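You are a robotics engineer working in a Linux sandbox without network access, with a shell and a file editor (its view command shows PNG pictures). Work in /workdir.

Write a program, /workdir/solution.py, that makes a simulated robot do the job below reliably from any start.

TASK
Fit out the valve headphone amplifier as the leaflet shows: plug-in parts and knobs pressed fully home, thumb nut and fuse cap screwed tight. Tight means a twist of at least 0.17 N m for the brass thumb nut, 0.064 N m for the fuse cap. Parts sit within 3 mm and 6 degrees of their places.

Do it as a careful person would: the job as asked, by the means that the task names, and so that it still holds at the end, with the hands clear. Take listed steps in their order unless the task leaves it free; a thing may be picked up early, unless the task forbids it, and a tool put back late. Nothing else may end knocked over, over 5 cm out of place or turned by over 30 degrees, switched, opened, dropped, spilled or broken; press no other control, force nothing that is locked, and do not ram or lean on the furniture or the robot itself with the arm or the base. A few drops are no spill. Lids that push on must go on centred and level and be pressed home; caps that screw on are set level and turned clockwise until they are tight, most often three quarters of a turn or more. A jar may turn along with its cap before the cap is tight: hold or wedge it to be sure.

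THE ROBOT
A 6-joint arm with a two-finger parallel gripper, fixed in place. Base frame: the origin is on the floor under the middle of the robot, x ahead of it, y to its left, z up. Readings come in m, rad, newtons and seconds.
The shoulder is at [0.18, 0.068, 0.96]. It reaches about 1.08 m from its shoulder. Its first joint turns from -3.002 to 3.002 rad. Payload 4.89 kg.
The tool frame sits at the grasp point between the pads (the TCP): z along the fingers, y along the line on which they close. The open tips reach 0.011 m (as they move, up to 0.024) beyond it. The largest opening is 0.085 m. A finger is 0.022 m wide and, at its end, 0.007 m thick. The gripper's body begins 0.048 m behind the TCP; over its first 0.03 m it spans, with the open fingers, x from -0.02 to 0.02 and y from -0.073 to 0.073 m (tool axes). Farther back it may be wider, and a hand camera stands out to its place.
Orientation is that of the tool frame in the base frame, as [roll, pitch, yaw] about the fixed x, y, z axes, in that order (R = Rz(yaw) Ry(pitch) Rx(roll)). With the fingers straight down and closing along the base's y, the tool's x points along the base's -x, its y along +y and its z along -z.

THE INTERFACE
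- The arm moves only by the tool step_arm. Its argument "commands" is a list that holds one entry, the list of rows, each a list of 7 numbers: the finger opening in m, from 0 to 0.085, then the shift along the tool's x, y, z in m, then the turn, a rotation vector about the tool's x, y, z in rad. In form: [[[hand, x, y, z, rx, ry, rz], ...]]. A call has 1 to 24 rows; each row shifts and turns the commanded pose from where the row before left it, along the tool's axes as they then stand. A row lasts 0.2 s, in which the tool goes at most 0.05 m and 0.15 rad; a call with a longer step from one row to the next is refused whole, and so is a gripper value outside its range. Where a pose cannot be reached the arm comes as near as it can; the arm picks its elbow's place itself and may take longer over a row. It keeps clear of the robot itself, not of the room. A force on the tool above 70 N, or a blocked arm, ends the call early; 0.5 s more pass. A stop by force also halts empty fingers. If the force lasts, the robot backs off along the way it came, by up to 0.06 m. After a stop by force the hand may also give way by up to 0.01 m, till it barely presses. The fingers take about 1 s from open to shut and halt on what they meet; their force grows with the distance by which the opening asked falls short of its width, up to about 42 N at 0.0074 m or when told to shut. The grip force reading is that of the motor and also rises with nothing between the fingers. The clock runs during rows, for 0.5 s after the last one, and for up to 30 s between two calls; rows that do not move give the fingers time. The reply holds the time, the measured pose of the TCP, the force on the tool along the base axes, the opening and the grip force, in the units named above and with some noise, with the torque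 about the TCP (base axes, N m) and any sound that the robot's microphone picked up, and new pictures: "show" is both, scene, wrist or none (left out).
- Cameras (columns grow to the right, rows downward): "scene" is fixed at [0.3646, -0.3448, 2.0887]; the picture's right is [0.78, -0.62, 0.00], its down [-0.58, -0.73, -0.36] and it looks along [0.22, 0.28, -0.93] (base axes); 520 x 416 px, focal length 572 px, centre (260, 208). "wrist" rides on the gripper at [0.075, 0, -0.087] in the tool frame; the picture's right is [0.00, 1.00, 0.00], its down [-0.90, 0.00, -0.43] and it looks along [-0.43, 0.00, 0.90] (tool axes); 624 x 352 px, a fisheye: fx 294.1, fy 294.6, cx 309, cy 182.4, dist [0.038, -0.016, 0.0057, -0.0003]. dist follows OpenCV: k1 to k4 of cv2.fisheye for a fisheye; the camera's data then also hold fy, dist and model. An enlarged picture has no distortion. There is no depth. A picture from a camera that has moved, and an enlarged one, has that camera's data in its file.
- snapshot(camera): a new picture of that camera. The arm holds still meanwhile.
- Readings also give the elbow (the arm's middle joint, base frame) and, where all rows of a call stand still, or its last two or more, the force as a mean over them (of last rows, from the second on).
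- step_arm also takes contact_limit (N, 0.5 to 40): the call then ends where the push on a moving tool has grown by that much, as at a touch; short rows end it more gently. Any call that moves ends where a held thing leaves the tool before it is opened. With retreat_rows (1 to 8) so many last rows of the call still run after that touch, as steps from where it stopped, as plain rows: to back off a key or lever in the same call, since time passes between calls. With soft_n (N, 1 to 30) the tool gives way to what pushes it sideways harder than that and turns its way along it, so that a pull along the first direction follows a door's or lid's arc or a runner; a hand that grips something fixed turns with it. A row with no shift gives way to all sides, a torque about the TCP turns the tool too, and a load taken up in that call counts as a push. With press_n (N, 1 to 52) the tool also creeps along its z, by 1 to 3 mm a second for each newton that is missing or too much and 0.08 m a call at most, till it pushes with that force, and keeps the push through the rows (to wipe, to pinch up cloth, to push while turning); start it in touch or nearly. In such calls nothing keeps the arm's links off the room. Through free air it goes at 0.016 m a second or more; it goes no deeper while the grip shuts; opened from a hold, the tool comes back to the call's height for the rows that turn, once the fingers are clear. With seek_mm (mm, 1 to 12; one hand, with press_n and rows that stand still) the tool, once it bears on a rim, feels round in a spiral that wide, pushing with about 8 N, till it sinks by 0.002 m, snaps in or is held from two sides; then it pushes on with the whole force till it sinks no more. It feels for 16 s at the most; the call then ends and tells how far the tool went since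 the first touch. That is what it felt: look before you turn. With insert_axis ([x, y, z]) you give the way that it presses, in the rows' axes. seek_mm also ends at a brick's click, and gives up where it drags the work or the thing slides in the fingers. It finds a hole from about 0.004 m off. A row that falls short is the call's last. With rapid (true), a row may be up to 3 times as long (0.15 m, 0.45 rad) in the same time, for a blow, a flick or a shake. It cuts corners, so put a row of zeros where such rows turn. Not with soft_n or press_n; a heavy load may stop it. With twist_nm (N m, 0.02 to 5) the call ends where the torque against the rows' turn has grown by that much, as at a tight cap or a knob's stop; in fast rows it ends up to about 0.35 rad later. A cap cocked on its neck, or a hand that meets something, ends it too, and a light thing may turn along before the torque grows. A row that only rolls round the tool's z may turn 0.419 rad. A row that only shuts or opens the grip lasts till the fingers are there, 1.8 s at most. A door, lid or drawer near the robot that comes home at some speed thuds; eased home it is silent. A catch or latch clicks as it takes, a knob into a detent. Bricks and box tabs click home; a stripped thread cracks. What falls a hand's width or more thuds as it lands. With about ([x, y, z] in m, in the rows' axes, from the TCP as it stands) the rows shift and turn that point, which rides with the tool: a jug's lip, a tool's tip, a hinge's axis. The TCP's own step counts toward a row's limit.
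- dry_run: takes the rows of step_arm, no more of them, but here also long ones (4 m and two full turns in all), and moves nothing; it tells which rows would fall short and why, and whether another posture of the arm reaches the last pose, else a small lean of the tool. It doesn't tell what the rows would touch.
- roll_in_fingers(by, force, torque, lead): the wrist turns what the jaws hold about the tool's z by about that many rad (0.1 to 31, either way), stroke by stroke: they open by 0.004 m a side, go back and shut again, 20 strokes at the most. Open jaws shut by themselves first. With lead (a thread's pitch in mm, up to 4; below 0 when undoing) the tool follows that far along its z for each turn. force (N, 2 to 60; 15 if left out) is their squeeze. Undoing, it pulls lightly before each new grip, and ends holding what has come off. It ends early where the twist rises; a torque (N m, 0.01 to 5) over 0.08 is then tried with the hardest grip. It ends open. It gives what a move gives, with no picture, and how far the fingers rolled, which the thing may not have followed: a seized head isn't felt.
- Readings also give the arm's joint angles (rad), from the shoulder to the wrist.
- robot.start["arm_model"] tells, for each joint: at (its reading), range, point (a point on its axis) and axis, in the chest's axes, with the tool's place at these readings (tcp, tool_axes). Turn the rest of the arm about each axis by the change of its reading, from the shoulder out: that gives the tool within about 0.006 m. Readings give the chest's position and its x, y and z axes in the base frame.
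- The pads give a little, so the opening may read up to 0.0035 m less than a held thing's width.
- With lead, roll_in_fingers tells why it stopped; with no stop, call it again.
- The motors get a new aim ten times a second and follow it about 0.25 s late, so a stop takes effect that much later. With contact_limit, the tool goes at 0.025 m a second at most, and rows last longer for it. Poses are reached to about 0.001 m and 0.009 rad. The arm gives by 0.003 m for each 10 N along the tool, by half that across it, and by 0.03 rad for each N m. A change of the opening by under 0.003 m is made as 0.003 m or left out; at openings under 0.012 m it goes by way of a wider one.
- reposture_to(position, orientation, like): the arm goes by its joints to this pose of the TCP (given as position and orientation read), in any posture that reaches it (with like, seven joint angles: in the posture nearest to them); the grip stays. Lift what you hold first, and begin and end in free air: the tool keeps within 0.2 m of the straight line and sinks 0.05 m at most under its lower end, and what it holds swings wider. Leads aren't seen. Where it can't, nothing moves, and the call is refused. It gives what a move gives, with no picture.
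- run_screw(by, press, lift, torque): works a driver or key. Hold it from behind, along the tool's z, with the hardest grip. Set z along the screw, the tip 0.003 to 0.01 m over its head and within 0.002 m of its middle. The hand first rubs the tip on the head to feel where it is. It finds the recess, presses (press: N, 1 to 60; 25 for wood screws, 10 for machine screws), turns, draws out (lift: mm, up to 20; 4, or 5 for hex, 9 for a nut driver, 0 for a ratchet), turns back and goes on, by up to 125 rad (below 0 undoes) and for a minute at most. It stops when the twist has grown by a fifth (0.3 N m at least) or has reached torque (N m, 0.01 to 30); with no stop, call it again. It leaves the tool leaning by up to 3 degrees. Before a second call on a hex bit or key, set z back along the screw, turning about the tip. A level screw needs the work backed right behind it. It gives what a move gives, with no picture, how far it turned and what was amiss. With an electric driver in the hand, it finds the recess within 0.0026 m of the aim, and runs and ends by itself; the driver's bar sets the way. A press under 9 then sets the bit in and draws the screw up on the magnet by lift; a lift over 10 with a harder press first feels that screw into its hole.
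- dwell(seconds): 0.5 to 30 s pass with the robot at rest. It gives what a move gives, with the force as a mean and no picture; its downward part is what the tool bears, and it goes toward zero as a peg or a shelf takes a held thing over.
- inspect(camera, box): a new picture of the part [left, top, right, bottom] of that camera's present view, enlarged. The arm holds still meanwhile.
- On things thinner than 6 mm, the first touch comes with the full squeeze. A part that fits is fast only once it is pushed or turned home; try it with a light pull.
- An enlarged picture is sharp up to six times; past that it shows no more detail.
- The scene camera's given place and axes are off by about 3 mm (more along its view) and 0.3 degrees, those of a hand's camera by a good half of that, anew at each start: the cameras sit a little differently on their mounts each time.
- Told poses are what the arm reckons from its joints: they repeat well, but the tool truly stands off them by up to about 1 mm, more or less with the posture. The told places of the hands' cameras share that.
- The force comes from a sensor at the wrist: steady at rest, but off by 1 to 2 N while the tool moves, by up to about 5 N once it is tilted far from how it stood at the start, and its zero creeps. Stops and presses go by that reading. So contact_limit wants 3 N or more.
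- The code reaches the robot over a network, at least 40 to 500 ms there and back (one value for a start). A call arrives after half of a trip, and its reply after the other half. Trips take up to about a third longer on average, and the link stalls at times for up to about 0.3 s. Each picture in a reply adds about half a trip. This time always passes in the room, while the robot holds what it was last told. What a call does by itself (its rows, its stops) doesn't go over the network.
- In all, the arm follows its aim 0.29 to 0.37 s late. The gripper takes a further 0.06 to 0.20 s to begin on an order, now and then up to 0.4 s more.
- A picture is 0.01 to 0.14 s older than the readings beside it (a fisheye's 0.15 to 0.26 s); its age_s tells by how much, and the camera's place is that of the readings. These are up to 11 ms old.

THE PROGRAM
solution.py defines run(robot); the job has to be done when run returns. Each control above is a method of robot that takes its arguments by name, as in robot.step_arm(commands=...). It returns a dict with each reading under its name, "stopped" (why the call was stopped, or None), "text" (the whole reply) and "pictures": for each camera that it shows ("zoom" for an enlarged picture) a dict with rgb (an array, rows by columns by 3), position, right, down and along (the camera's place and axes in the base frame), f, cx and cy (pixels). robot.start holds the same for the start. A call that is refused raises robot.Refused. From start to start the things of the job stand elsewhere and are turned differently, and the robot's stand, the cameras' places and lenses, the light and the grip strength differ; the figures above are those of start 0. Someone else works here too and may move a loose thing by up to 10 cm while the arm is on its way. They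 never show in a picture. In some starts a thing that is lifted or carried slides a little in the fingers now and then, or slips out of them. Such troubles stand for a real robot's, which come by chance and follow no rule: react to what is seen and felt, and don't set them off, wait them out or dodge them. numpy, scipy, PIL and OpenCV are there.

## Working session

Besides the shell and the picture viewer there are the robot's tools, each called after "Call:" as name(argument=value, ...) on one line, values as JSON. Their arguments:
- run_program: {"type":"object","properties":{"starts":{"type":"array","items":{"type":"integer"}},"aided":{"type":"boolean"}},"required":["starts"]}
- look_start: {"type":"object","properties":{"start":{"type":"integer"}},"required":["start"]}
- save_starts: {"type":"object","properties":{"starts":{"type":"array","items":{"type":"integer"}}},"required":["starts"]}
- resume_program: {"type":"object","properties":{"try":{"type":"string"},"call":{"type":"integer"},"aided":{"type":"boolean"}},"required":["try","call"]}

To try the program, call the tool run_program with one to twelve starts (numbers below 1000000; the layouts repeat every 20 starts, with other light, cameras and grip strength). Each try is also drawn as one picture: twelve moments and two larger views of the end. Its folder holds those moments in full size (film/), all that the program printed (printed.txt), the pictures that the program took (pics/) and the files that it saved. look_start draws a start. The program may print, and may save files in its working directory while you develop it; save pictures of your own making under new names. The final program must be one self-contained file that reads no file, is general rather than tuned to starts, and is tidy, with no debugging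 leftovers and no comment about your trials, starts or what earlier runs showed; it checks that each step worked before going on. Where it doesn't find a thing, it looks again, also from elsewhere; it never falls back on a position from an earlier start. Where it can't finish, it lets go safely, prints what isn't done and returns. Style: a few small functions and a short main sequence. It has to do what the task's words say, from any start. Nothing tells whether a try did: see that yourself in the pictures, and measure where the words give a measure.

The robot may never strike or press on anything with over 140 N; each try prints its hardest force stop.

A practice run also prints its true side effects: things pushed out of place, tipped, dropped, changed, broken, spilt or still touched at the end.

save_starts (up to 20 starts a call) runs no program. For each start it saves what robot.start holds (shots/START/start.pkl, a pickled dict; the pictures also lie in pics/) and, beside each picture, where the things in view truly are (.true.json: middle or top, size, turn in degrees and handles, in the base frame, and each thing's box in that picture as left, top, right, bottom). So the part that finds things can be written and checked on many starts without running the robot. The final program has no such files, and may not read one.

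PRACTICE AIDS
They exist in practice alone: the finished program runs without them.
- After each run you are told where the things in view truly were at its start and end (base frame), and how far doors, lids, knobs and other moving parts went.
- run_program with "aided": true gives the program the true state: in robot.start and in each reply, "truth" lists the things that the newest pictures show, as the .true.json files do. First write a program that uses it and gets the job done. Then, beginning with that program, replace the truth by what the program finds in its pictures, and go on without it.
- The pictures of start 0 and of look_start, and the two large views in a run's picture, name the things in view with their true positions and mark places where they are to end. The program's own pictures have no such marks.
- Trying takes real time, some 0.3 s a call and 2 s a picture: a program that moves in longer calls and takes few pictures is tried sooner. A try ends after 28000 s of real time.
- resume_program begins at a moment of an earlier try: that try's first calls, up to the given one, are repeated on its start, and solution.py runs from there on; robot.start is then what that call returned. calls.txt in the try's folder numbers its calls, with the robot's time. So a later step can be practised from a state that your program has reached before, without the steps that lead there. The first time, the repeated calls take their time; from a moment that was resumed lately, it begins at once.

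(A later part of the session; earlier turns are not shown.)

Call:
run_program(starts=[20,21,22,23,25,26,27,28,30,31,33,35], aided=true)

```text
start 20: the program ran to its end; ended at 36 s after 23 calls; force stops 0; side effects: none; picture: runs/010_start20/film.png
truly, at the start (base frame, m): amplifier chassis middle [0.818, -0.032, 0.797], turned -87.0 degrees; valve screen middle [0.718, 0.281, 0.778], turned 59.0 degrees; valve screen middle [0.661, -0.158, 0.778], turned 156.0 degrees; transformer cover middle [0.643, 0.281, 0.766], turned -150.0 degrees; fuse middle [0.695, 0.19, 0.778], turned -90.0 degrees; large valve middle [0.87, 0.19, 0.815], turned -90.0 degrees; small valve middle [0.81, 0.19, 0.796], turned -90.0 degrees; capacitor middle [0.752, 0.19, 0.791], turned -90.0 degrees; control knob middle [0.647, -0.097, 0.749], turned -131.0 degrees; large valve middle [0.87, -0.24, 0.815], turned -90.0 degrees; small valve middle [0.81, -0.24, 0.796], turned -90.0 degrees; capacitor middle [0.752, -0.24, 0.791], turned -90.0 degrees; control knob middle [0.65, 0.016, 0.749], turned -97.0 degrees; brass thumb nut middle [0.602, -0.244, 0.747], turned -62.0 degrees; fuse cap middle [0.643, 0.072, 0.752], turned -7.0 degrees; jack adapter middle [0.695, -0.24, 0.77], turned -90.0 degrees
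truly, at the end (base frame, m): amplifier chassis middle [0.818, -0.032, 0.797], turned -87.0 degrees; valve screen middle [0.718, 0.281, 0.778], turned 59.0 degrees; valve screen middle [0.661, -0.158, 0.778], turned 156.0 degrees; transformer cover middle [0.643, 0.281, 0.766], turned -150.0 degrees; fuse middle [0.695, 0.19, 0.778], turned -90.0 degrees; large valve middle [0.87, 0.19, 0.815], turned -90.0 degrees; small valve middle [0.81, 0.19, 0.796], turned -90.0 degrees; capacitor middle [0.752, 0.19, 0.791], turned -90.0 degrees; control knob middle [0.647, -0.097, 0.749], turned -131.0 degrees; large valve middle [0.87, -0.24, 0.815], turned -90.0 degrees; small valve middle [0.81, -0.24, 0.796], turned -90.0 degrees; capacitor middle [0.752, -0.24, 0.791], turned -90.0 degrees; control knob middle [0.65, 0.016, 0.749], turned -97.0 degrees; brass thumb nut middle [0.602, -0.244, 0.747], turned -62.0 degrees; fuse cap middle [0.643, 0.072, 0.752], turned -7.0 degrees; jack adapter middle [0.695, -0.24, 0.77], turned -90.0 degrees
[ 796.1  -31.3 1049.1] (np.float64(110.14372550989754), np.float64(-0.18697767445201915)) [-0.227, 0.579, 0.0, 1.052, 1.632, 1.567, -0.187] None [ 0.   -0.16 -0.44]
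[831.7 -32.6 922.2] (np.float64(125.46010864323728), np.float64(-0.17843670985755955)) [-0.218, 0.735, 0.0, 1.126, 1.859, 1.566, -0.178] None [-0.37 -0.05 -0.48]
[813.1 -44.5 922.1] (np.float64(142.25483909642526), np.float64(1.6998718363494691)) [-0.239, 0.691, 0.0, 1.199, 1.887, 1.567, 1.7] None [ 0.15  0.59 -0.58]
[813.9 -18.5 921.9] (np.float64(143.6846537167396), np.float64(-2.060995439176117)) [-0.202, 0.688, 0.0, 1.206, 1.895, 1.573, -2.061] None [-0.07  0.01 -0.6 ]
[ 651.7  206.2 1023. ] (np.float64(221.47127069658484), np.float64(-0.18654853070618815)) [0.119, 0.316, 0.0, 1.51, 1.829, 1.569, -0.187] None
[ 881.1  207.4 1022.7] (np.float64(19.160223729473728), np.float64(-0.1390289714171588)) [0.089, 0.967, 0.0, 0.442, 1.405, 1.573, -0.138] None
[ 879.8  -25.  1023.3] (np.float64(44.92285717121263), np.float64(-0.16053741575864766)) [-0.194, 0.845, 0.0, 0.667, 1.513, 1.573, -0.162] None
[ 854.1 -249.2 1019. ] (np.float64(61.948396148094844), np.float64(-0.18801134868797564)) [-0.471, 0.799, 0.0, 0.787, 1.686, 1.552, -0.188] None
[ 651.8 -253.4 1023.9] (np.float64(205.89916441039884), np.float64(-0.24224486739637388)) [-0.614, 0.358, 0.0, 1.452, 1.812, 1.571, -0.243] None
[ 649.7  -23.5 1024. ] (np.float64(251.6315458129758), np.float64(-0.23074852809455368)) [-0.269, 0.234, 0.0, 1.614, 1.847, 1.571, -0.23] None

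start 21: the program ran to its end; ended at 36 s after 23 calls; force stops 0; side effects: none; picture: runs/010_start21/film.png
truly, at the start (base frame, m): amplifier chassis middle [0.783, -0.126, 0.797], turned 91.0 degrees; valve screen middle [0.599, -0.069, 0.778], turned -122.0 degrees; valve screen middle [0.606, -0.002, 0.778], turned -58.0 degrees; transformer cover middle [0.635, -0.146, 0.766], turned 77.0 degrees; large valve middle [0.82, 0.09, 0.815], turned -90.0 degrees; small valve middle [0.76, 0.09, 0.796], turned -90.0 degrees; capacitor middle [0.702, 0.09, 0.791], turned -90.0 degrees; control knob middle [0.539, -0.403, 0.749], turned 108.0 degrees; large valve middle [0.82, -0.34, 0.815], turned -90.0 degrees; small valve middle [0.76, -0.34, 0.796], turned -90.0 degrees; capacitor middle [0.702, -0.34, 0.791], turned -90.0 degrees; control knob middle [0.549, -0.183, 0.749], turned -32.0 degrees; brass thumb nut middle [0.661, -0.061, 0.747], turned 113.0 degrees; fuse cap middle [0.659, -0.279, 0.752], turned -70.0 degrees; jack adapter middle [0.645, -0.34, 0.77], turned -90.0 degrees; peg tier middle [0.59, 0.305, 0.756], turned -90.0 degrees
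truly, at the end (base frame, m): amplifier chassis middle [0.783, -0.126, 0.797], turned 91.0 degrees; valve screen middle [0.599, -0.069, 0.778], turned -122.0 degrees; valve screen middle [0.606, -0.002, 0.778], turned -58.0 degrees; transformer cover middle [0.635, -0.146, 0.766], turned 77.0 degrees; fuse middle [0.645, 0.09, 0.778], turned -90.0 degrees; large valve middle [0.82, 0.09, 0.815], turned -90.0 degrees; small valve middle [0.76, 0.09, 0.796], turned -90.0 degrees; capacitor middle [0.702, 0.09, 0.791], turned -90.0 degrees; control knob middle [0.539, -0.403, 0.749], turned 108.0 degrees; large valve middle [0.82, -0.34, 0.815], turned -90.0 degrees; small valve middle [0.76, -0.34, 0.796], turned -90.0 degrees; capacitor middle [0.702, -0.34, 0.791], turned -90.0 degrees; control knob middle [0.549, -0.183, 0.749], turned -32.0 degrees; brass thumb nut middle [0.661, -0.061, 0.747], turned 113.0 degrees; fuse cap middle [0.659, -0.279, 0.752], turned -70.0 degrees; jack adapter middle [0.645, -0.34, 0.77], turned -90.0 degrees
[ 761.1 -122.1 1049.8] (np.float64(132.30256352303365), np.float64(-0.20345878703286438)) [-0.361, 0.513, 0.0, 1.155, 1.669, 1.571, -0.204] None [-0.26  0.42  0.26]
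[ 796.8 -128.4  923.5] (np.float64(148.8069825254795), np.float64(-0.19427309773478996)) [-0.353, 0.674, 0.0, 1.227, 1.899, 1.571, -0.194] None [-0.1  -0.16  0.6 ]
[ 776.6 -137.8  922.8] (np.float64(166.40416345357926), np.float64(1.681867035052568)) [-0.375, 0.63, 0.0, 1.3, 1.929, 1.567, 1.682] None [0.18 0.58 0.12]
[ 781.  -112.5  922.7] (np.float64(166.23386950861595), np.float64(-2.077795460794465)) [-0.339, 0.632, 0.0, 1.299, 1.929, 1.571, -2.077] None [ 0.38 -0.38  0.02]
[ 601.   110.  1023.3] (np.float64(285.65133272087485), np.float64(-0.22679395297503457)) [-0.044, 0.143, 0.0, 1.726, 1.873, 1.573, -0.227] None
[ 830.2  111.1 1023.6] (np.float64(84.24865996131155), np.float64(-0.16361658867980824)) [-0.031, 0.702, 0.0, 0.918, 1.62, 1.567, -0.164] None
[ 830.1 -121.1 1023.7] (np.float64(82.93212644850894), np.float64(-0.18242906321583094)) [-0.328, 0.707, 0.0, 0.909, 1.618, 1.569, -0.182] None
[ 831.5 -353.6 1023.8] (np.float64(18.59594728958973), np.float64(-0.1861345542405892)) [-0.59, 0.974, 0.0, 0.424, 1.4, 1.566, -0.185] None
[ 603.1 -349.6 1023.5] (np.float64(203.79043262556718), np.float64(-0.2552637066701847)) [-0.78, 0.363, 0.0, 1.443, 1.808, 1.576, -0.257] None
[ 600.2 -118.8 1023.6] (np.float64(284.5556838033915), np.float64(-0.26407473290375555)) [-0.461, 0.145, 0.0, 1.723, 1.869, 1.571, -0.265] None

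start 22: the program ran to its end; ended at 33 s after 23 calls; force stops 0; side effects: none; picture: runs/010_start22/film.png
truly, at the start (base frame, m): amplifier chassis middle [0.813, -0.128, 0.797], turned -96.0 degrees; valve screen middle [0.657, 0.113, 0.778], turned -142.0 degrees; valve screen middle [0.656, -0.105, 0.778], turned -31.0 degrees; transformer cover middle [0.844, 0.188, 0.766], turned 19.0 degrees; large valve middle [0.87, 0.09, 0.815], turned -90.0 degrees; small valve middle [0.81, 0.09, 0.796], turned -90.0 degrees; capacitor middle [0.752, 0.09, 0.791], turned -90.0 degrees; control knob middle [0.619, -0.192, 0.749], turned 40.0 degrees; large valve middle [0.87, -0.34, 0.815], turned -90.0 degrees; small valve middle [0.81, -0.34, 0.796], turned -90.0 degrees; capacitor middle [0.752, -0.34, 0.791], turned -90.0 degrees; control knob middle [0.697, -0.398, 0.749], turned 158.0 degrees; brass thumb nut middle [0.615, 0.008, 0.747], turned -55.0 degrees; fuse cap middle [0.677, -0.183, 0.752], turned 113.0 degrees; jack adapter middle [0.695, -0.34, 0.77], turned -90.0 degrees
truly, at the end (base frame, m): amplifier chassis middle [0.813, -0.128, 0.797], turned -96.0 degrees; valve screen middle [0.657, 0.113, 0.778], turned -142.0 degrees; valve screen middle [0.656, -0.105, 0.778], turned -31.0 degrees; transformer cover middle [0.844, 0.188, 0.766], turned 19.0 degrees; fuse middle [0.695, 0.09, 0.778], turned -90.0 degrees; large valve middle [0.87, 0.09, 0.815], turned -90.0 degrees; small valve middle [0.81, 0.09, 0.796], turned -90.0 degrees; capacitor middle [0.752, 0.09, 0.791], turned -90.0 degrees; control knob middle [0.619, -0.192, 0.749], turned 40.0 degrees; large valve middle [0.87, -0.34, 0.815], turned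 -90.0 degrees; small valve middle [0.81, -0.34, 0.796], turned -90.0 degrees; capacitor middle [0.752, -0.34, 0.791], turned -90.0 degrees; control knob middle [0.697, -0.398, 0.749], turned 158.0 degrees; brass thumb nut middle [0.615, 0.008, 0.747], turned -55.0 degrees; fuse cap middle [0.677, -0.183, 0.752], turned 113.0 degrees; jack adapter middle [0.695, -0.34, 0.77], turned -90.0 degrees
[ 791.  -124.  1049.4] (np.float64(106.33911255168516), np.float64(-0.1968140135822095)) [-0.351, 0.592, 0.0, 1.033, 1.627, 1.567, -0.195] None [-0.35  0.59 -0.14]
[ 826.2 -129.5  922.5] (np.float64(121.37194809818232), np.float64(-0.18976435474435882)) [-0.342, 0.745, 0.0, 1.103, 1.85, 1.567, -0.188] None [-0.51  0.66 -0.18]
[ 806.  -140.5  922.9] (np.float64(138.40206782290272), np.float64(1.6946878553007436)) [-0.363, 0.7, 0.0, 1.183, 1.885, 1.573, 1.695] None [-0.43 -0.05  0.22]
[ 810.9 -114.8  923. ] (np.float64(137.45555814284967), np.float64(-2.071548012272885)) [-0.33, 0.702, 0.0, 1.178, 1.878, 1.567, -2.072] None [ 0.3  -0.56  0.32]
[ 650.6  110.3 1023.3] (np.float64(242.83585819977668), np.float64(-0.2042640500831392)) [-0.038, 0.258, 0.0, 1.585, 1.843, 1.574, -0.204] None
[ 880.9  110.8 1022.6] (np.float64(36.79064395603166), np.float64(-0.15065907071483225)) [-0.028, 0.88, 0.0, 0.604, 1.48, 1.571, -0.15] None
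[ 879.6 -121.5 1023.7] (np.float64(36.45867212995586), np.float64(-0.17287077728055694)) [-0.309, 0.881, 0.0, 0.6, 1.48, 1.574, -0.173] None
[ 854.7 -343.8 1019.5] (np.float64(29.44256277597333), np.float64(-0.18210432690247227)) [-0.569, 0.934, 0.0, 0.539, 1.569, 1.553, -0.183] None
[ 652.1 -350.1 1024. ] (np.float64(165.8951335174835), np.float64(-0.23801032718656245)) [-0.731, 0.463, 0.0, 1.297, 1.761, 1.569, -0.239] None
[ 650.7 -119.2 1024.1] (np.float64(242.40708066095124), np.float64(-0.2349137200223428)) [-0.424, 0.26, 0.0, 1.583, 1.845, 1.569, -0.234] None

start 23: the program ran to its end; ended at 40 s after 23 calls; force stops 0; side effects: none; picture: runs/010_start23/film.png
truly, at the start (base frame, m): amplifier chassis middle [0.491, -0.603, 0.797], turned -133.0 degrees; valve screen middle [0.476, -0.42, 0.778], turned -117.0 degrees; valve screen middle [0.35, -0.395, 0.778], turned -108.0 degrees; transformer cover middle [0.545, -0.25, 0.766], turned 128.0 degrees; fuse middle [0.555, -0.357, 0.778], turned -135.0 degrees; large valve middle [0.679, -0.481, 0.815], turned -135.0 degrees; small valve middle [0.636, -0.438, 0.796], turned -135.0 degrees; capacitor middle [0.595, -0.397, 0.791], turned -135.0 degrees; control knob middle [0.711, -0.388, 0.749], turned 180.0 degrees; large valve middle [0.375, -0.785, 0.815], turned -135.0 degrees; small valve middle [0.332, -0.742, 0.796], turned -135.0 degrees; capacitor middle [0.291, -0.701, 0.791], turned -135.0 degrees; control knob middle [0.327, -0.534, 0.749], turned 132.0 degrees; brass thumb nut middle [0.404, -0.435, 0.747], turned -7.0 degrees; fuse cap middle [0.171, -0.605, 0.752], turned -74.0 degrees; jack adapter middle [0.251, -0.661, 0.77], turned -135.0 degrees
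truly, at the end (base frame, m): amplifier chassis middle [0.491, -0.603, 0.797], turned -133.0 degrees; valve screen middle [0.476, -0.42, 0.778], turned -117.0 degrees; valve screen middle [0.35, -0.395, 0.778], turned -108.0 degrees; transformer cover middle [0.545, -0.25, 0.766], turned 128.0 degrees; fuse middle [0.555, -0.357, 0.778], turned -135.0 degrees; large valve middle [0.679, -0.481, 0.815], turned -135.0 degrees; small valve middle [0.636, -0.438, 0.796], turned -135.0 degrees; capacitor middle [0.595, -0.397, 0.791], turned -135.0 degrees; control knob middle [0.711, -0.388, 0.749], turned 180.0 degrees; large valve middle [0.375, -0.785, 0.815], turned -135.0 degrees; small valve middle [0.332, -0.742, 0.796], turned -135.0 degrees; capacitor middle [0.291, -0.701, 0.791], turned -135.0 degrees; control knob middle [0.327, -0.534, 0.749], turned 132.0 degrees; brass thumb nut middle [0.404, -0.435, 0.747], turned -7.0 degrees; fuse cap middle [0.171, -0.605, 0.752], turned -74.0 degrees; jack adapter middle [0.251, -0.661, 0.77], turned -135.0 degrees
[ 477.1 -586.  1049.8] (np.float64(124.315806002459), np.float64(-0.25052665432724636)) [-1.141, 0.536, 0.0, 1.121, 1.651, 1.567, -0.251] None [-0.06  0.    0.26]
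[ 499.8 -613.8  922.8] (np.float64(141.9870816246115), np.float64(-0.24001936438506485)) [-1.129, 0.691, 0.0, 1.197, 1.887, 1.567, -0.239] None [-0.09  0.12  0.12]
[ 478.  -607.9  922.9] (np.float64(159.74620100032155), np.float64(1.6385925766164309)) [-1.15, 0.648, 0.0, 1.272, 1.923, 1.571, 1.637] None [ 0.2  -0.02  0.22]
[ 498.2 -591.2  922.8] (np.float64(160.2929508949918), np.float64(-2.1291185104569976)) [-1.117, 0.646, 0.0, 1.276, 1.92, 1.571, -2.129] None [-0.26 -0.14  0.12]
[ 536.8 -314.  1023.1] (np.float64(269.36537342197255), np.float64(-0.29036761666221544)) [-0.817, 0.188, 0.0, 1.674, 1.864, 1.576, -0.29] None
[ 700.6 -475.3 1023.4] (np.float64(64.71900116517065), np.float64(-0.20645734787802963)) [-0.806, 0.768, 0.0, 0.803, 1.567, 1.573, -0.206] None
[ 535.1 -638.9 1023.3] (np.float64(67.07824486741049), np.float64(-0.2275878618517117)) [-1.101, 0.761, 0.0, 0.817, 1.574, 1.566, -0.227] None
[ 360.6 -777.8 1019.1] (np.float64(60.54750694166921), np.float64(-0.23262600882637782)) [-1.37, 0.806, 0.0, 0.775, 1.679, 1.545, -0.232] None
[ 213.6 -638.2 1023.3] (np.float64(195.368442739795), np.float64(-0.29196864098206105)) [-1.541, 0.386, 0.0, 1.412, 1.801, 1.567, -0.291] None
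[ 375.2 -474.7 1023.5] (np.float64(270.3839742563034), np.float64(-0.31537010894490985)) [-1.223, 0.183, 0.0, 1.677, 1.864, 1.567, -0.316] None

start 25: the program ran to its end; ended at 38 s after 23 calls; force stops 0; side effects: none; picture: runs/010_start25/film.png
truly, at the start (base frame, m): amplifier chassis middle [0.754, 0.021, 0.797], turned 4.0 degrees; valve screen middle [0.806, 0.335, 0.778], turned -177.0 degrees; valve screen middle [0.638, 0.287, 0.778], turned 154.0 degrees; transformer cover middle [0.616, 0.202, 0.766], turned 164.0 degrees; fuse middle [0.695, 0.24, 0.778], turned -90.0 degrees; large valve middle [0.87, 0.24, 0.815], turned -90.0 degrees; small valve middle [0.81, 0.24, 0.796], turned -90.0 degrees; capacitor middle [0.752, 0.24, 0.791], turned -90.0 degrees; control knob middle [0.823, -0.246, 0.749], turned -49.0 degrees; large valve middle [0.87, -0.19, 0.815], turned -90.0 degrees; small valve middle [0.81, -0.19, 0.796], turned -90.0 degrees; capacitor middle [0.752, -0.19, 0.791], turned -90.0 degrees; control knob middle [0.571, 0.097, 0.749], turned 151.0 degrees; brass thumb nut middle [0.693, -0.11, 0.747], turned -70.0 degrees; fuse cap middle [0.807, -0.114, 0.752], turned 170.0 degrees; jack adapter middle [0.695, -0.19, 0.77], turned -90.0 degrees
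truly, at the end (base frame, m): amplifier chassis middle [0.754, 0.021, 0.797], turned 4.0 degrees; valve screen middle [0.806, 0.335, 0.778], turned -177.0 degrees; valve screen middle [0.638, 0.287, 0.778], turned 154.0 degrees; transformer cover middle [0.616, 0.202, 0.766], turned 164.0 degrees; fuse middle [0.695, 0.24, 0.778], turned -90.0 degrees; large valve middle [0.87, 0.24, 0.815], turned -90.0 degrees; small valve middle [0.81, 0.24, 0.796], turned -90.0 degrees; capacitor middle [0.752, 0.24, 0.791], turned -90.0 degrees; control knob middle [0.823, -0.246, 0.749], turned -49.0 degrees; large valve middle [0.87, -0.19, 0.815], turned -90.0 degrees; small valve middle [0.81, -0.19, 0.796], turned -90.0 degrees; capacitor middle [0.752, -0.19, 0.791], turned -90.0 degrees; control knob middle [0.571, 0.097, 0.749], turned 151.0 degrees; brass thumb nut middle [0.693, -0.11, 0.747], turned -70.0 degrees; fuse cap middle [0.807, -0.114, 0.752], turned 170.0 degrees; jack adapter middle [0.695, -0.19, 0.77], turned -90.0 degrees
[ 731.7   20.4 1049.5] (np.float64(167.49936744432534), np.float64(-0.20055263107988008)) [-0.171, 0.414, 0.0, 1.306, 1.719, 1.569, -0.201] None [-0.39  0.01 -0.04]
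[767.8  22.3 922.5] (np.float64(187.49048737029148), np.float64(-0.18901462083173018)) [-0.161, 0.581, 0.0, 1.384, 1.965, 1.569, -0.19] None [-0.26  0.59 -0.18]
[750.7   8.  922.5] (np.float64(204.8003467985959), np.float64(1.688304206267383)) [-0.185, 0.541, 0.0, 1.45, 1.993, 1.569, 1.688] None [ 0.75  0.39 -0.18]
[749.3  34.  922.3] (np.float64(204.06622922475606), np.float64(-2.0720173403002873)) [-0.147, 0.543, 0.0, 1.447, 1.986, 1.567, -2.072] None [ 0.22 -0.19 -0.38]
[ 652.8  254.  1024.4] (np.float64(205.6522737332299), np.float64(-0.17726218583022277)) [0.195, 0.358, 0.0, 1.45, 1.813, 1.569, -0.176] None
[ 854.3  248.4 1019.6] (np.float64(60.47319783576245), np.float64(-0.14452435011325634)) [0.138, 0.805, 0.0, 0.775, 1.674, 1.557, -0.145] None
[ 880.5   23.  1023.8] (np.float64(42.77751506045854), np.float64(-0.16137141798750604)) [-0.136, 0.852, 0.0, 0.653, 1.497, 1.567, -0.161] None
[ 879.8 -208.2 1023.3] (np.float64(20.977176825564584), np.float64(-0.17437844411677614)) [-0.408, 0.96, 0.0, 0.452, 1.412, 1.571, -0.173] None
[ 650.7 -205.2 1022.9] (np.float64(221.530280659357), np.float64(-0.24490257002050234)) [-0.552, 0.316, 0.0, 1.51, 1.824, 1.567, -0.244] None
[ 650.1   25.  1024.6] (np.float64(250.6625613731611), np.float64(-0.22101129159741906)) [-0.187, 0.234, 0.0, 1.611, 1.841, 1.571, -0.222] None

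start 26: the program ran to its end; ended at 34 s after 23 calls; force stops 0; side effects: none; picture: runs/010_start26/film.png
truly, at the start (base frame, m): amplifier chassis middle [0.764, -0.103, 0.797], turned -90.0 degrees; valve screen middle [0.897, 0.202, 0.778], turned 118.0 degrees; valve screen middle [0.83, 0.089, 0.778], turned -9.0 degrees; transformer cover middle [0.602, -0.061, 0.766], turned 90.0 degrees; fuse middle [0.645, 0.14, 0.778], turned -90.0 degrees; large valve middle [0.82, 0.14, 0.815], turned -90.0 degrees; small valve middle [0.76, 0.14, 0.796], turned -90.0 degrees; capacitor middle [0.702, 0.14, 0.791], turned -90.0 degrees; control knob middle [0.749, -0.381, 0.749], turned -16.0 degrees; large valve middle [0.82, -0.29, 0.815], turned -90.0 degrees; small valve middle [0.76, -0.29, 0.796], turned -90.0 degrees; capacitor middle [0.702, -0.29, 0.791], turned -90.0 degrees; control knob middle [0.546, -0.283, 0.749], turned 72.0 degrees; brass thumb nut middle [0.553, 0.071, 0.747], turned 1.0 degrees; fuse cap middle [0.842, -0.403, 0.752], turned -8.0 degrees; jack adapter middle [0.645, -0.29, 0.77], turned -90.0 degrees
truly, at the end (base frame, m): amplifier chassis middle [0.764, -0.103, 0.797], turned -90.0 degrees; valve screen middle [0.897, 0.202, 0.778], turned 118.0 degrees; transformer cover middle [0.602, -0.061, 0.766], turned 90.0 degrees; fuse middle [0.645, 0.14, 0.778], turned -90.0 degrees; large valve middle [0.82, 0.14, 0.815], turned -90.0 degrees; small valve middle [0.76, 0.14, 0.796], turned -90.0 degrees; capacitor middle [0.702, 0.14, 0.791], turned -90.0 degrees; control knob middle [0.749, -0.381, 0.749], turned -16.0 degrees; large valve middle [0.82, -0.29, 0.815], turned -90.0 degrees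; small valve middle [0.76, -0.29, 0.796], turned -90.0 degrees; capacitor middle [0.702, -0.29, 0.791], turned -90.0 degrees; control knob middle [0.546, -0.283, 0.749], turned 72.0 degrees; brass thumb nut middle [0.553, 0.071, 0.747], turned 1.0 degrees; fuse cap middle [0.842, -0.403, 0.752], turned -8.0 degrees; jack adapter middle [0.645, -0.29, 0.77], turned -90.0 degrees; fir tree middle [0.625, -0.405, 0.772], turned -90.0 degrees
[ 742.4  -99.1 1050. ] (np.float64(151.79103042197664), np.float64(-0.20775139799744236)) [-0.34, 0.457, 0.0, 1.241, 1.696, 1.569, -0.208] None [0.07 0.59 0.46]
[ 778.3 -104.8  923.1] (np.float64(170.17637485266118), np.float64(-0.19847705229572266)) [-0.332, 0.621, 0.0, 1.316, 1.937, 1.569, -0.199] None [0.35 0.08 0.42]
[ 757.9 -115.9  922.8] (np.float64(188.3315154311092), np.float64(1.6792127938859227)) [-0.354, 0.578, 0.0, 1.389, 1.969, 1.573, 1.679] None [ 0.19 -0.31  0.12]
[761.6 -89.9 922.9] (np.float64(188.00620817240667), np.float64(-2.080528045567865)) [-0.318, 0.579, 0.0, 1.386, 1.965, 1.571, -2.08] None [ 0.3  -0.55  0.22]
[ 601.2  157.4 1023.8] (np.float64(275.2640038175888), np.float64(-0.21325817107338227)) [0.042, 0.169, 0.0, 1.693, 1.864, 1.567, -0.213] None
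[ 831.3  158.8 1023.2] (np.float64(73.97716244011076), np.float64(-0.15478786455892604)) [0.031, 0.737, 0.0, 0.859, 1.588, 1.571, -0.154] None
[ 829.4  -72.7 1023.6] (np.float64(88.61101214801874), np.float64(-0.18463804099420564)) [-0.271, 0.688, 0.0, 0.941, 1.628, 1.566, -0.185] None
[ 830.8 -304.7 1023.7] (np.float64(36.209093222917886), np.float64(-0.1870898146217311)) [-0.538, 0.881, 0.0, 0.599, 1.48, 1.574, -0.187] None
[ 601.9 -301.6 1023. ] (np.float64(226.74358334047452), np.float64(-0.26051879167608805)) [-0.723, 0.302, 0.0, 1.529, 1.833, 1.576, -0.26] None
[ 600.6  -71.3 1024.4] (np.float64(290.18180660568385), np.float64(-0.2606485404028408)) [-0.379, 0.127, 0.0, 1.742, 1.869, 1.571, -0.26] None

start 27: the program ran to its end; ended at 39 s after 23 calls; force stops 0; side effects: none; picture: runs/010_start27/film.png
truly, at the start (base frame, m): amplifier chassis middle [0.473, -0.697, 0.797], turned 40.0 degrees; valve screen middle [0.283, -0.53, 0.778], turned -154.0 degrees; valve screen middle [0.434, -0.42, 0.778], turned 140.0 degrees; transformer cover middle [0.322, -0.614, 0.766], turned 64.0 degrees; large valve middle [0.643, -0.587, 0.815], turned -135.0 degrees; small valve middle [0.601, -0.544, 0.796], turned -135.0 degrees; capacitor middle [0.56, -0.503, 0.791], turned -135.0 degrees; control knob middle [0.393, -0.564, 0.749], turned 34.0 degrees; large valve middle [0.339, -0.891, 0.815], turned -135.0 degrees; small valve middle [0.297, -0.849, 0.796], turned -135.0 degrees; capacitor middle [0.256, -0.808, 0.791], turned -135.0 degrees; control knob middle [0.275, -0.703, 0.749], turned 125.0 degrees; brass thumb nut middle [0.582, -0.391, 0.747], turned 10.0 degrees; fuse cap middle [0.18, -0.71, 0.752], turned -45.0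 degrees; jack adapter middle [0.216, -0.767, 0.77], turned -135.0 degrees; rotor hub middle [0.033, -0.834, 0.76], turned -135.0 degrees
truly, at the end (base frame, m): amplifier chassis middle [0.473, -0.697, 0.797], turned 40.0 degrees; valve screen middle [0.283, -0.53, 0.778], turned -154.0 degrees; valve screen middle [0.434, -0.42, 0.778], turned 140.0 degrees; transformer cover middle [0.322, -0.614, 0.766], turned 64.0 degrees; fuse middle [0.52, -0.463, 0.778], turned -135.0 degrees; large valve middle [0.643, -0.587, 0.815], turned -135.0 degrees; small valve middle [0.601, -0.544, 0.796], turned -135.0 degrees; capacitor middle [0.56, -0.503, 0.791], turned -135.0 degrees; control knob middle [0.393, -0.564, 0.749], turned 34.0 degrees; large valve middle [0.339, -0.891, 0.815], turned -135.0 degrees; small valve middle [0.297, -0.849, 0.796], turned -135.0 degrees; capacitor middle [0.256, -0.808, 0.791], turned -135.0 degrees; control knob middle [0.275, -0.703, 0.749], turned 125.0 degrees; brass thumb nut middle [0.582, -0.391, 0.747], turned 10.0 degrees; fuse cap middle [0.18, -0.71, 0.752], turned -45.0 degrees; jack adapter middle [0.216, -0.767, 0.77], turned -135.0 degrees
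[ 460.3 -678.8 1049. ] (np.float64(62.744590873301945), np.float64(-0.23008894816184838)) [-1.21, 0.738, 0.0, 0.789, 1.524, 1.571, -0.229] None [-0.39  0.06 -0.54]
[ 480.6 -708.8  921.5] (np.float64(74.77187379551322), np.float64(-0.2279436493095941)) [-1.199, 0.88, 0.0, 0.862, 1.74, 1.571, -0.227] None [-0.3  -0.15 -0.6 ]
[ 459.4 -700.8  921.9] (np.float64(92.27873684304734), np.float64(1.6542836764807531)) [-1.22, 0.826, 0.0, 0.962, 1.787, 1.569, 1.655] None [-0.02 -0.09 -0.6 ]
[ 481.6 -685.7  921.8] (np.float64(92.81256246499163), np.float64(-2.1099621541066247)) [-1.185, 0.824, 0.0, 0.965, 1.785, 1.574, -2.11] None [ 0.13  0.05 -0.6 ]
[ 503.4 -416.7 1023. ] (np.float64(235.30315750408943), np.float64(-0.28350384516199145)) [-0.976, 0.278, 0.0, 1.56, 1.834, 1.574, -0.283] None
[ 666.2 -578.9 1023.5] (np.float64(29.14193905569789), np.float64(-0.20853937454179952)) [-0.922, 0.916, 0.0, 0.534, 1.454, 1.574, -0.208] None
[ 486.2 -719.3 1018.9] (np.float64(57.87508681683914), np.float64(-0.22831342228486484)) [-1.203, 0.817, 0.0, 0.756, 1.669, 1.55, -0.229] None
[ 318.6 -856.  1011.5] (np.float64(31.175077449454875), np.float64(-0.2215798107501539)) [-1.44, 0.953, 0.0, 0.557, 1.703, 1.527, -0.222] None
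[ 179.2 -744.  1023.3] (np.float64(106.53162061136345), np.float64(-0.2576322513941244)) [-1.592, 0.634, 0.0, 1.033, 1.665, 1.569, -0.257] None
[ 341.5 -578.5 1023.2] (np.float64(206.59672665977212), np.float64(-0.28921895992380126)) [-1.328, 0.356, 0.0, 1.456, 1.813, 1.569, -0.29] None

start 28: the program ran to its end; ended at 35 s after 23 calls; force stops 0; side effects: none; picture: runs/010_start28/film.png
truly, at the start (base frame, m): amplifier chassis middle [0.489, -0.499, 0.797], turned -143.0 degrees; valve screen middle [0.451, -0.234, 0.778], turned -109.0 degrees; valve screen middle [0.572, -0.177, 0.778], turned -94.0 degrees; transformer cover middle [0.73, -0.337, 0.766], turned -116.0 degrees; large valve middle [0.679, -0.41, 0.815], turned -135.0 degrees; small valve middle [0.636, -0.368, 0.796], turned -135.0 degrees; capacitor middle [0.595, -0.327, 0.791], turned -135.0 degrees; control knob middle [0.285, -0.711, 0.749], turned -159.0 degrees; large valve middle [0.375, -0.714, 0.815], turned -135.0 degrees; small valve middle [0.332, -0.672, 0.796], turned -135.0 degrees; capacitor middle [0.291, -0.631, 0.791], turned -135.0 degrees; control knob middle [0.253, -0.475, 0.749], turned -92.0 degrees; brass thumb nut middle [0.233, -0.532, 0.747], turned -122.0 degrees; fuse cap middle [0.365, -0.645, 0.752], turned -10.0 degrees; jack adapter middle [0.251, -0.59, 0.77], turned -135.0 degrees; fir tree middle [0.156, -0.658, 0.772], turned -135.0 degrees
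truly, at the end (base frame, m): amplifier chassis middle [0.489, -0.499, 0.797], turned -143.0 degrees; valve screen middle [0.451, -0.234, 0.778], turned -109.0 degrees; valve screen middle [0.572, -0.177, 0.778], turned -94.0 degrees; transformer cover middle [0.73, -0.337, 0.766], turned -116.0 degrees; fuse middle [0.555, -0.286, 0.778], turned -135.0 degrees; large valve middle [0.679, -0.41, 0.815], turned -135.0 degrees; small valve middle [0.636, -0.368, 0.796], turned -135.0 degrees; capacitor middle [0.595, -0.327, 0.791], turned -135.0 degrees; control knob middle [0.285, -0.711, 0.749], turned -159.0 degrees; small valve middle [0.332, -0.672, 0.796], turned -135.0 degrees; capacitor middle [0.291, -0.631, 0.791], turned -135.0 degrees; control knob middle [0.253, -0.475, 0.749], turned -92.0 degrees; brass thumb nut middle [0.233, -0.532, 0.747], turned -122.0 degrees; fuse cap middle [0.365, -0.645, 0.752], turned -10.0 degrees; jack adapter middle [0.251, -0.59, 0.77], turned -135.0 degrees; amplifier leaflet middle [0.638, -0.668, 0.873], turned -135.0 degrees
[ 474.2 -483.1 1049.2] (np.float64(197.89626353738447), np.float64(-0.2798754024496848)) [-1.075, 0.33, 0.0, 1.421, 1.747, 1.571, -0.279] None [ 0.54  0.24 -0.34]
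[ 498.9 -508.4  922.1] (np.float64(221.35212733091294), np.float64(-0.26497974925344325)) [-1.059, 0.503, 0.0, 1.51, 2.007, 1.571, -0.265] None [ 0.05  0.66 -0.58]
[ 476.5 -504.8  922.5] (np.float64(239.67397738561885), np.float64(1.603946770040306)) [-1.089, 0.463, 0.0, 1.574, 2.039, 1.567, 1.604] None [ 0.2   0.27 -0.18]
[ 495.6 -486.3  922.5] (np.float64(240.35615587521772), np.float64(-2.1476826236169253)) [-1.045, 0.461, 0.0, 1.576, 2.035, 1.573, -2.149] None [ 0.27  0.12 -0.18]
[ 535.5 -245.1 1024. ] (np.float64(299.6044029531014), np.float64(-0.2940883094095011)) [-0.728, 0.103, 0.0, 1.772, 1.876, 1.573, -0.295] None
[ 698.7 -405.7 1023.4] (np.float64(103.08706724890703), np.float64(-0.214388590873492)) [-0.744, 0.642, 0.0, 1.018, 1.658, 1.571, -0.216] None
[ 534.6 -568.2 1023.6] (np.float64(117.88552579902625), np.float64(-0.23932934732124483)) [-1.058, 0.597, 0.0, 1.089, 1.684, 1.567, -0.239] None
[ 370.9 -732.9 1023.7] (np.float64(65.6970545612678), np.float64(-0.23783966688572564)) [-1.339, 0.763, 0.0, 0.808, 1.567, 1.569, -0.239] None
[ 212.4 -568.4 1023.3] (np.float64(254.99296135897248), np.float64(-0.3251416226571386)) [-1.539, 0.227, 0.0, 1.627, 1.855, 1.567, -0.325] None
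[ 372.4 -404.7 1023.9] (np.float64(319.6814091194201), np.float64(-0.3499590066435967)) [-1.18, 0.045, 0.0, 1.834, 1.881, 1.569, -0.351] None

start 30: the program ran to its end; ended at 35 s after 23 calls; force stops 0; side effects: none; picture: runs/010_start30/film.png
truly, at the start (base frame, m): amplifier chassis middle [0.4, -0.614, 0.797], turned -140.0 degrees; valve screen middle [0.271, -0.429, 0.778], turned -128.0 degrees; valve screen middle [0.221, -0.575, 0.778], turned -47.0 degrees; transformer cover middle [0.422, -0.284, 0.766], turned 163.0 degrees; large valve middle [0.573, -0.516, 0.815], turned -135.0 degrees; small valve middle [0.53, -0.474, 0.796], turned -135.0 degrees; capacitor middle [0.489, -0.433, 0.791], turned -135.0 degrees; control knob middle [0.28, -0.501, 0.749], turned 85.0 degrees; large valve middle [0.269, -0.82, 0.815], turned -135.0 degrees; small valve middle [0.226, -0.778, 0.796], turned -135.0 degrees; capacitor middle [0.185, -0.737, 0.791], turned -135.0 degrees; control knob middle [0.181, -0.655, 0.749], turned -124.0 degrees; brass thumb nut middle [0.221, -0.465, 0.747], turned 102.0 degrees; fuse cap middle [0.202, -0.891, 0.752], turned -36.0 degrees; jack adapter middle [0.145, -0.697, 0.77], turned -135.0 degrees; peg tier middle [0.562, -0.202, 0.756], turned -135.0 degrees
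truly, at the end (base frame, m): amplifier chassis middle [0.4, -0.614, 0.797], turned -140.0 degrees; valve screen middle [0.271, -0.429, 0.778], turned -128.0 degrees; valve screen middle [0.221, -0.575, 0.778], turned -47.0 degrees; transformer cover middle [0.422, -0.284, 0.766], turned 163.0 degrees; fuse middle [0.449, -0.392, 0.778], turned -135.0 degrees; large valve middle [0.573, -0.516, 0.815], turned -135.0 degrees; small valve middle [0.53, -0.474, 0.796], turned -135.0 degrees; capacitor middle [0.489, -0.433, 0.791], turned -135.0 degrees; control knob middle [0.28, -0.501, 0.749], turned 85.0 degrees; large valve middle [0.269, -0.82, 0.815], turned -135.0 degrees; small valve middle [0.226, -0.778, 0.796], turned -135.0 degrees; capacitor middle [0.185, -0.737, 0.791], turned -135.0 degrees; control knob middle [0.181, -0.655, 0.749], turned -124.0 degrees; brass thumb nut middle [0.221, -0.465, 0.747], turned 102.0 degrees; fuse cap middle [0.202, -0.891, 0.752], turned -36.0 degrees; jack adapter middle [0.145, -0.697, 0.77], turned -135.0 degrees
[ 388.2 -595.6 1049.3] (np.float64(160.5750663011264), np.float64(-0.27369968760008584)) [-1.265, 0.435, 0.0, 1.276, 1.709, 1.571, -0.274] None [ 0.17  0.03 -0.24]
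[ 407.9 -625.5  922.2] (np.float64(179.76971215198705), np.float64(-0.2595724000073769)) [-1.251, 0.599, 0.0, 1.354, 1.951, 1.571, -0.26] None [ 0.22  0.3  -0.48]
[ 386.8 -617.3  922.7] (np.float64(196.34145500942668), np.float64(1.6166170680094774)) [-1.278, 0.56, 0.0, 1.419, 1.977, 1.571, 1.616] None [0.45 0.16 0.02]
[ 408.7 -603.   922.8] (np.float64(197.46733740440095), np.float64(-2.1475793649569592)) [-1.239, 0.557, 0.0, 1.422, 1.976, 1.571, -2.149] None [ 0.02 -0.09  0.12]
[ 434.  -345.2 1023.4] (np.float64(320.4059550829809), np.float64(-0.33314180615446826)) [-1.011, 0.042, 0.0, 1.838, 1.878, 1.573, -0.335] None
[ 595.5 -507.3 1023.3] (np.float64(121.12256481693419), np.float64(-0.23192729233437234)) [-0.941, 0.59, 0.0, 1.103, 1.695, 1.573, -0.232] None
[ 432.1 -670.8 1023.5] (np.float64(94.23765414750653), np.float64(-0.23859753322963595)) [-1.241, 0.67, 0.0, 0.972, 1.644, 1.569, -0.237] None
[ 260.7 -809.9 1018.5] (np.float64(59.745876713418625), np.float64(-0.23536945934307324)) [-1.497, 0.808, 0.0, 0.771, 1.677, 1.545, -0.236] None
[ 112.3 -673.1 1023.5] (np.float64(178.14157614042574), np.float64(-0.2824618943082664)) [-1.693, 0.431, 0.0, 1.347, 1.778, 1.571, -0.284] None
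[ 272.5 -506.5 1023.9] (np.float64(287.0502710209838), np.float64(-0.3400912369166649)) [-1.421, 0.136, 0.0, 1.731, 1.868, 1.569, -0.34] None

start 31: the program ran to its end; ended at 41 s after 23 calls; force stops 0; side effects: none; picture: runs/010_start31/film.png
truly, at the start (base frame, m): amplifier chassis middle [0.516, -0.565, 0.797], turned -127.0 degrees; valve screen middle [0.351, -0.526, 0.778], turned 121.0 degrees; valve screen middle [0.275, -0.479, 0.778], turned 71.0 degrees; transformer cover middle [0.758, -0.347, 0.766], turned -55.0 degrees; fuse middle [0.59, -0.322, 0.778], turned -135.0 degrees; large valve middle [0.714, -0.445, 0.815], turned -135.0 degrees; small valve middle [0.672, -0.403, 0.796], turned -135.0 degrees; capacitor middle [0.615, -0.357, 0.786], turned 158.0 degrees; control knob middle [0.687, -0.481, 0.749], turned 138.0 degrees; large valve middle [0.41, -0.75, 0.815], turned -135.0 degrees; small valve middle [0.368, -0.707, 0.796], turned -135.0 degrees; capacitor middle [0.327, -0.666, 0.791], turned -135.0 degrees; control knob middle [0.304, -0.57, 0.749], turned 174.0 degrees; brass thumb nut middle [0.489, -0.392, 0.747], turned 52.0 degrees; fuse cap middle [0.371, -0.781, 0.752], turned 56.0 degrees; jack adapter middle [0.286, -0.626, 0.77], turned -135.0 degrees
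truly, at the end (base frame, m): amplifier chassis middle [0.516, -0.565, 0.797], turned -127.0 degrees; valve screen middle [0.351, -0.526, 0.778], turned 121.0 degrees; valve screen middle [0.275, -0.479, 0.778], turned 71.0 degrees; transformer cover middle [0.758, -0.347, 0.766], turned -55.0 degrees; fuse middle [0.59, -0.322, 0.778], turned -135.0 degrees; large valve middle [0.714, -0.445, 0.815], turned -135.0 degrees; small valve middle [0.672, -0.403, 0.796], turned -135.0 degrees; capacitor middle [0.615, -0.357, 0.786], turned 158.0 degrees; control knob middle [0.687, -0.481, 0.749], turned 138.0 degrees; large valve middle [0.41, -0.75, 0.815], turned -135.0 degrees; small valve middle [0.368, -0.707, 0.796], turned -135.0 degrees; capacitor middle [0.327, -0.666, 0.791], turned -135.0 degrees; control knob middle [0.304, -0.57, 0.749], turned 174.0 degrees; brass thumb nut middle [0.489, -0.392, 0.747], turned 52.0 degrees; fuse cap middle [0.371, -0.781, 0.752], turned 56.0 degrees; jack adapter middle [0.286, -0.626, 0.77], turned -135.0 degrees
[ 500.8 -548.5 1049.3] (np.float64(138.56334238513534), np.float64(-0.2530299305482426)) [-1.086, 0.496, 0.0, 1.183, 1.676, 1.571, -0.253] None [-0.42  0.31 -0.24]
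[ 525.4 -574.8  922.8] (np.float64(157.10172042258898), np.float64(-0.23926574574534004)) [-1.072, 0.654, 0.0, 1.262, 1.915, 1.573, -0.239] None [-0.09  0.6   0.12]
[ 503.1 -570.3  923.1] (np.float64(173.91363457824627), np.float64(1.6327175573946504)) [-1.096, 0.613, 0.0, 1.33, 1.943, 1.571, 1.632] None [0.01 0.32 0.42]
[ 522.8 -552.9  922.8] (np.float64(174.60103205590497), np.float64(-2.1271110820104737)) [-1.061, 0.611, 0.0, 1.332, 1.941, 1.571, -2.128] None [ 0.03 -0.24  0.12]
[ 570.1 -279.8 1023.2] (np.float64(260.7769089639211), np.float64(-0.27746648109872535)) [-0.737, 0.211, 0.0, 1.644, 1.859, 1.567, -0.278] None
[ 733.9 -440.8 1023.1] (np.float64(57.78365829897734), np.float64(-0.202074094658949)) [-0.747, 0.794, 0.0, 0.757, 1.548, 1.569, -0.201] None
[ 569.4 -604.  1023.9] (np.float64(73.05667446704399), np.float64(-0.22460406152329096)) [-1.04, 0.74, 0.0, 0.852, 1.593, 1.569, -0.223] None
[ 406.  -768.  1023.3] (np.float64(24.659506825199173), np.float64(-0.22611111889494728)) [-1.309, 0.941, 0.0, 0.49, 1.431, 1.566, -0.227] None
[ 246.6 -604.9 1023.2] (np.float64(215.5654931439675), np.float64(-0.29505021665778697)) [-1.484, 0.332, 0.0, 1.489, 1.824, 1.573, -0.295] None
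[ 407.3 -441.  1023.7] (np.float64(278.0066699820351), np.float64(-0.31838355729546636)) [-1.147, 0.164, 0.0, 1.702, 1.868, 1.567, -0.319] None

start 33: the program ran to its end; ended at 38 s after 23 calls; force stops 0; side effects: none; picture: runs/010_start33/film.png
truly, at the start (base frame, m): amplifier chassis middle [0.585, 0.508, 0.797], turned -41.0 degrees; valve screen middle [0.37, 0.424, 0.778], turned 89.0 degrees; valve screen middle [0.558, 0.824, 0.778], turned -44.0 degrees; transformer cover middle [0.28, 0.528, 0.766], turned 10.0 degrees; large valve middle [0.481, 0.679, 0.815], turned -45.0 degrees; small valve middle [0.438, 0.636, 0.796], turned -45.0 degrees; capacitor middle [0.409, 0.603, 0.786], turned -14.0 degrees; control knob middle [0.506, 0.334, 0.749], turned 42.0 degrees; large valve middle [0.785, 0.375, 0.815], turned -45.0 degrees; small valve middle [0.742, 0.332, 0.796], turned -45.0 degrees; capacitor middle [0.701, 0.291, 0.791], turned -45.0 degrees; control knob middle [0.681, 0.341, 0.749], turned 125.0 degrees; brass thumb nut middle [0.394, 0.481, 0.747], turned 86.0 degrees; fuse cap middle [0.393, 0.349, 0.752], turned -59.0 degrees; jack adapter middle [0.661, 0.251, 0.77], turned -45.0 degrees; rotor hub middle [0.728, 0.068, 0.76], turned -45.0 degrees
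truly, at the end (base frame, m): amplifier chassis middle [0.585, 0.508, 0.797], turned -41.0 degrees; valve screen middle [0.37, 0.424, 0.778], turned 89.0 degrees; valve screen middle [0.558, 0.824, 0.778], turned -44.0 degrees; transformer cover middle [0.28, 0.528, 0.766], turned 10.0 degrees; fuse middle [0.357, 0.555, 0.778], turned -45.0 degrees; large valve middle [0.481, 0.679, 0.815], turned -45.0 degrees; small valve middle [0.438, 0.636, 0.796], turned -45.0 degrees; capacitor middle [0.409, 0.603, 0.786], turned -14.0 degrees; control knob middle [0.506, 0.334, 0.749], turned 42.0 degrees; large valve middle [0.785, 0.375, 0.815], turned -45.0 degrees; small valve middle [0.742, 0.332, 0.796], turned -45.0 degrees; capacitor middle [0.701, 0.291, 0.791], turned -45.0 degrees; control knob middle [0.681, 0.341, 0.749], turned 125.0 degrees; brass thumb nut middle [0.394, 0.481, 0.747], turned 86.0 degrees; fuse cap middle [0.393, 0.349, 0.752], turned -59.0 degrees; jack adapter middle [0.661, 0.251, 0.77], turned -45.0 degrees
[ 569.3  493.8 1049.2] (np.float64(135.14107826631744), np.float64(-0.1372304001401568)) [0.579, 0.506, 0.0, 1.168, 1.676, 1.571, -0.136] None [ 0.74  0.07 -0.34]
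[594.9 516.7 922.2] (np.float64(153.79028685391143), np.float64(-0.13023153898076012)) [0.586, 0.663, 0.0, 1.248, 1.913, 1.573, -0.129] None [-0.5  -0.33 -0.48]
[590.4 494.9 922.5] (np.float64(170.08458777114674), np.float64(1.7518413752005635)) [0.565, 0.621, 0.0, 1.316, 1.936, 1.573, 1.751] None [ 0.1  -0.06 -0.18]
[573.1 514.9 922.6] (np.float64(169.0855569911579), np.float64(-2.0133745097603475)) [0.602, 0.625, 0.0, 1.312, 1.936, 1.571, -2.012] None [ 0.27 -0.17 -0.08]
[ 313.5  536.4 1023.7] (np.float64(250.91563480544892), np.float64(-0.13990880949957113)) [0.902, 0.237, 0.0, 1.613, 1.855, 1.574, -0.14] None
[ 475.4  699.8 1022.7] (np.float64(51.05033225239731), np.float64(-0.10183059815374411)) [0.871, 0.82, 0.0, 0.712, 1.532, 1.574, -0.101] None
[ 638.4  535.2 1023.8] (np.float64(75.07539004892953), np.float64(-0.12079239574188795)) [0.576, 0.733, 0.0, 0.864, 1.599, 1.571, -0.12] None
[ 803.3  372.4 1024.5] (np.float64(34.555914974863185), np.float64(-0.12815110265822605)) [0.302, 0.888, 0.0, 0.585, 1.473, 1.567, -0.129] None
[ 639.1  213.2 1024.3] (np.float64(228.08609173539764), np.float64(-0.1857352581286158)) [0.134, 0.297, 0.0, 1.532, 1.827, 1.571, -0.185] None
[ 474.7  374.2 1023.9] (np.float64(278.4655361630561), np.float64(-0.1668238492863212)) [0.492, 0.161, 0.0, 1.703, 1.861, 1.573, -0.168] None

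start 35: the program ran to its end; ended at 40 s after 23 calls; force stops 0; side effects: none; picture: runs/010_start35/film.png
truly, at the start (base frame, m): amplifier chassis middle [0.712, 0.135, 0.797], turned -88.0 degrees; valve screen middle [0.565, 0.195, 0.778], turned 79.0 degrees; valve screen middle [0.512, 0.314, 0.778], turned 42.0 degrees; transformer cover middle [0.513, 0.432, 0.766], turned -140.0 degrees; fuse middle [0.595, 0.39, 0.778], turned -90.0 degrees; large valve middle [0.77, 0.39, 0.815], turned -90.0 degrees; small valve middle [0.71, 0.39, 0.796], turned -90.0 degrees; capacitor middle [0.652, 0.379, 0.786], turned 91.0 degrees; control knob middle [0.692, 0.312, 0.749], turned -170.0 degrees; large valve middle [0.77, -0.04, 0.815], turned -90.0 degrees; small valve middle [0.71, -0.04, 0.796], turned -90.0 degrees; capacitor middle [0.652, -0.04, 0.791], turned -90.0 degrees; control knob middle [0.519, 0.018, 0.749], turned -167.0 degrees; brass thumb nut middle [0.568, 0.262, 0.747], turned 100.0 degrees; fuse cap middle [0.565, 0.144, 0.752], turned -49.0 degrees; jack adapter middle [0.595, -0.04, 0.77], turned -90.0 degrees
truly, at the end (base frame, m): amplifier chassis middle [0.712, 0.135, 0.797], turned -88.0 degrees; valve screen middle [0.565, 0.195, 0.778], turned 79.0 degrees; valve screen middle [0.512, 0.314, 0.778], turned 42.0 degrees; transformer cover middle [0.513, 0.432, 0.766], turned -140.0 degrees; fuse middle [0.595, 0.39, 0.778], turned -90.0 degrees; large valve middle [0.77, 0.39, 0.815], turned -90.0 degrees; small valve middle [0.71, 0.39, 0.796], turned -90.0 degrees; capacitor middle [0.652, 0.379, 0.786], turned 91.0 degrees; control knob middle [0.692, 0.312, 0.749], turned -170.0 degrees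; large valve middle [0.77, -0.04, 0.815], turned -90.0 degrees; small valve middle [0.71, -0.04, 0.796], turned -90.0 degrees; capacitor middle [0.652, -0.04, 0.791], turned -90.0 degrees; control knob middle [0.519, 0.018, 0.749], turned -167.0 degrees; brass thumb nut middle [0.568, 0.262, 0.747], turned 100.0 degrees; fuse cap middle [0.565, 0.144, 0.752], turned -49.0 degrees; jack adapter middle [0.595, -0.04, 0.77], turned -90.0 degrees
[ 690.8  131.9 1049.7] (np.float64(191.9915696668652), np.float64(-0.1924694198321583)) [-0.002, 0.346, 0.0, 1.401, 1.749, 1.573, -0.192] None [0.39 0.69 0.16]
[725.4 138.7 922.7] (np.float64(215.32007771562985), np.float64(-0.18138275559345352)) [0.009, 0.517, 0.0, 1.487, 2.007, 1.573, -0.182] None [-0.33  0.55  0.02]
[711.1 122.  922.7] (np.float64(231.49339776617887), np.float64(1.696309539900881)) [-0.017, 0.48, 0.0, 1.545, 2.026, 1.574, 1.696] None [0.68 0.51 0.02]
[705.8 146.8 922.8] (np.float64(231.03862791600568), np.float64(-2.06553276525643)) [0.019, 0.482, 0.0, 1.545, 2.023, 1.571, -2.066] None [ 0.68 -0.31  0.12]
[ 555.7  397.1 1023.8] (np.float64(214.07222415667275), np.float64(-0.16023685516833178)) [0.463, 0.337, 0.0, 1.48, 1.82, 1.571, -0.159] None
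[ 783.2  401.4 1023.3] (np.float64(37.91024233701785), np.float64(-0.13007185349584652)) [0.344, 0.874, 0.0, 0.613, 1.484, 1.573, -0.131] None
[ 780.8  168.8 1023.9] (np.float64(119.20281091753748), np.float64(-0.1675535402405451)) [0.049, 0.593, 0.0, 1.096, 1.695, 1.573, -0.168] None
[ 780.3  -62.3 1024.2] (np.float64(134.01383789564375), np.float64(-0.19230640890324607)) [-0.274, 0.55, 0.0, 1.164, 1.714, 1.567, -0.192] None
[ 549.6  -61.1 1023.8] (np.float64(332.7956578947786), np.float64(-0.28356134171654224)) [-0.398, 0.005, 0.0, 1.874, 1.88, 1.574, -0.283] None
[ 551.5  167.2 1023.9] (np.float64(311.6784403275695), np.float64(-0.22925609193302326)) [0.066, 0.066, 0.0, 1.81, 1.874, 1.571, -0.23] None
```

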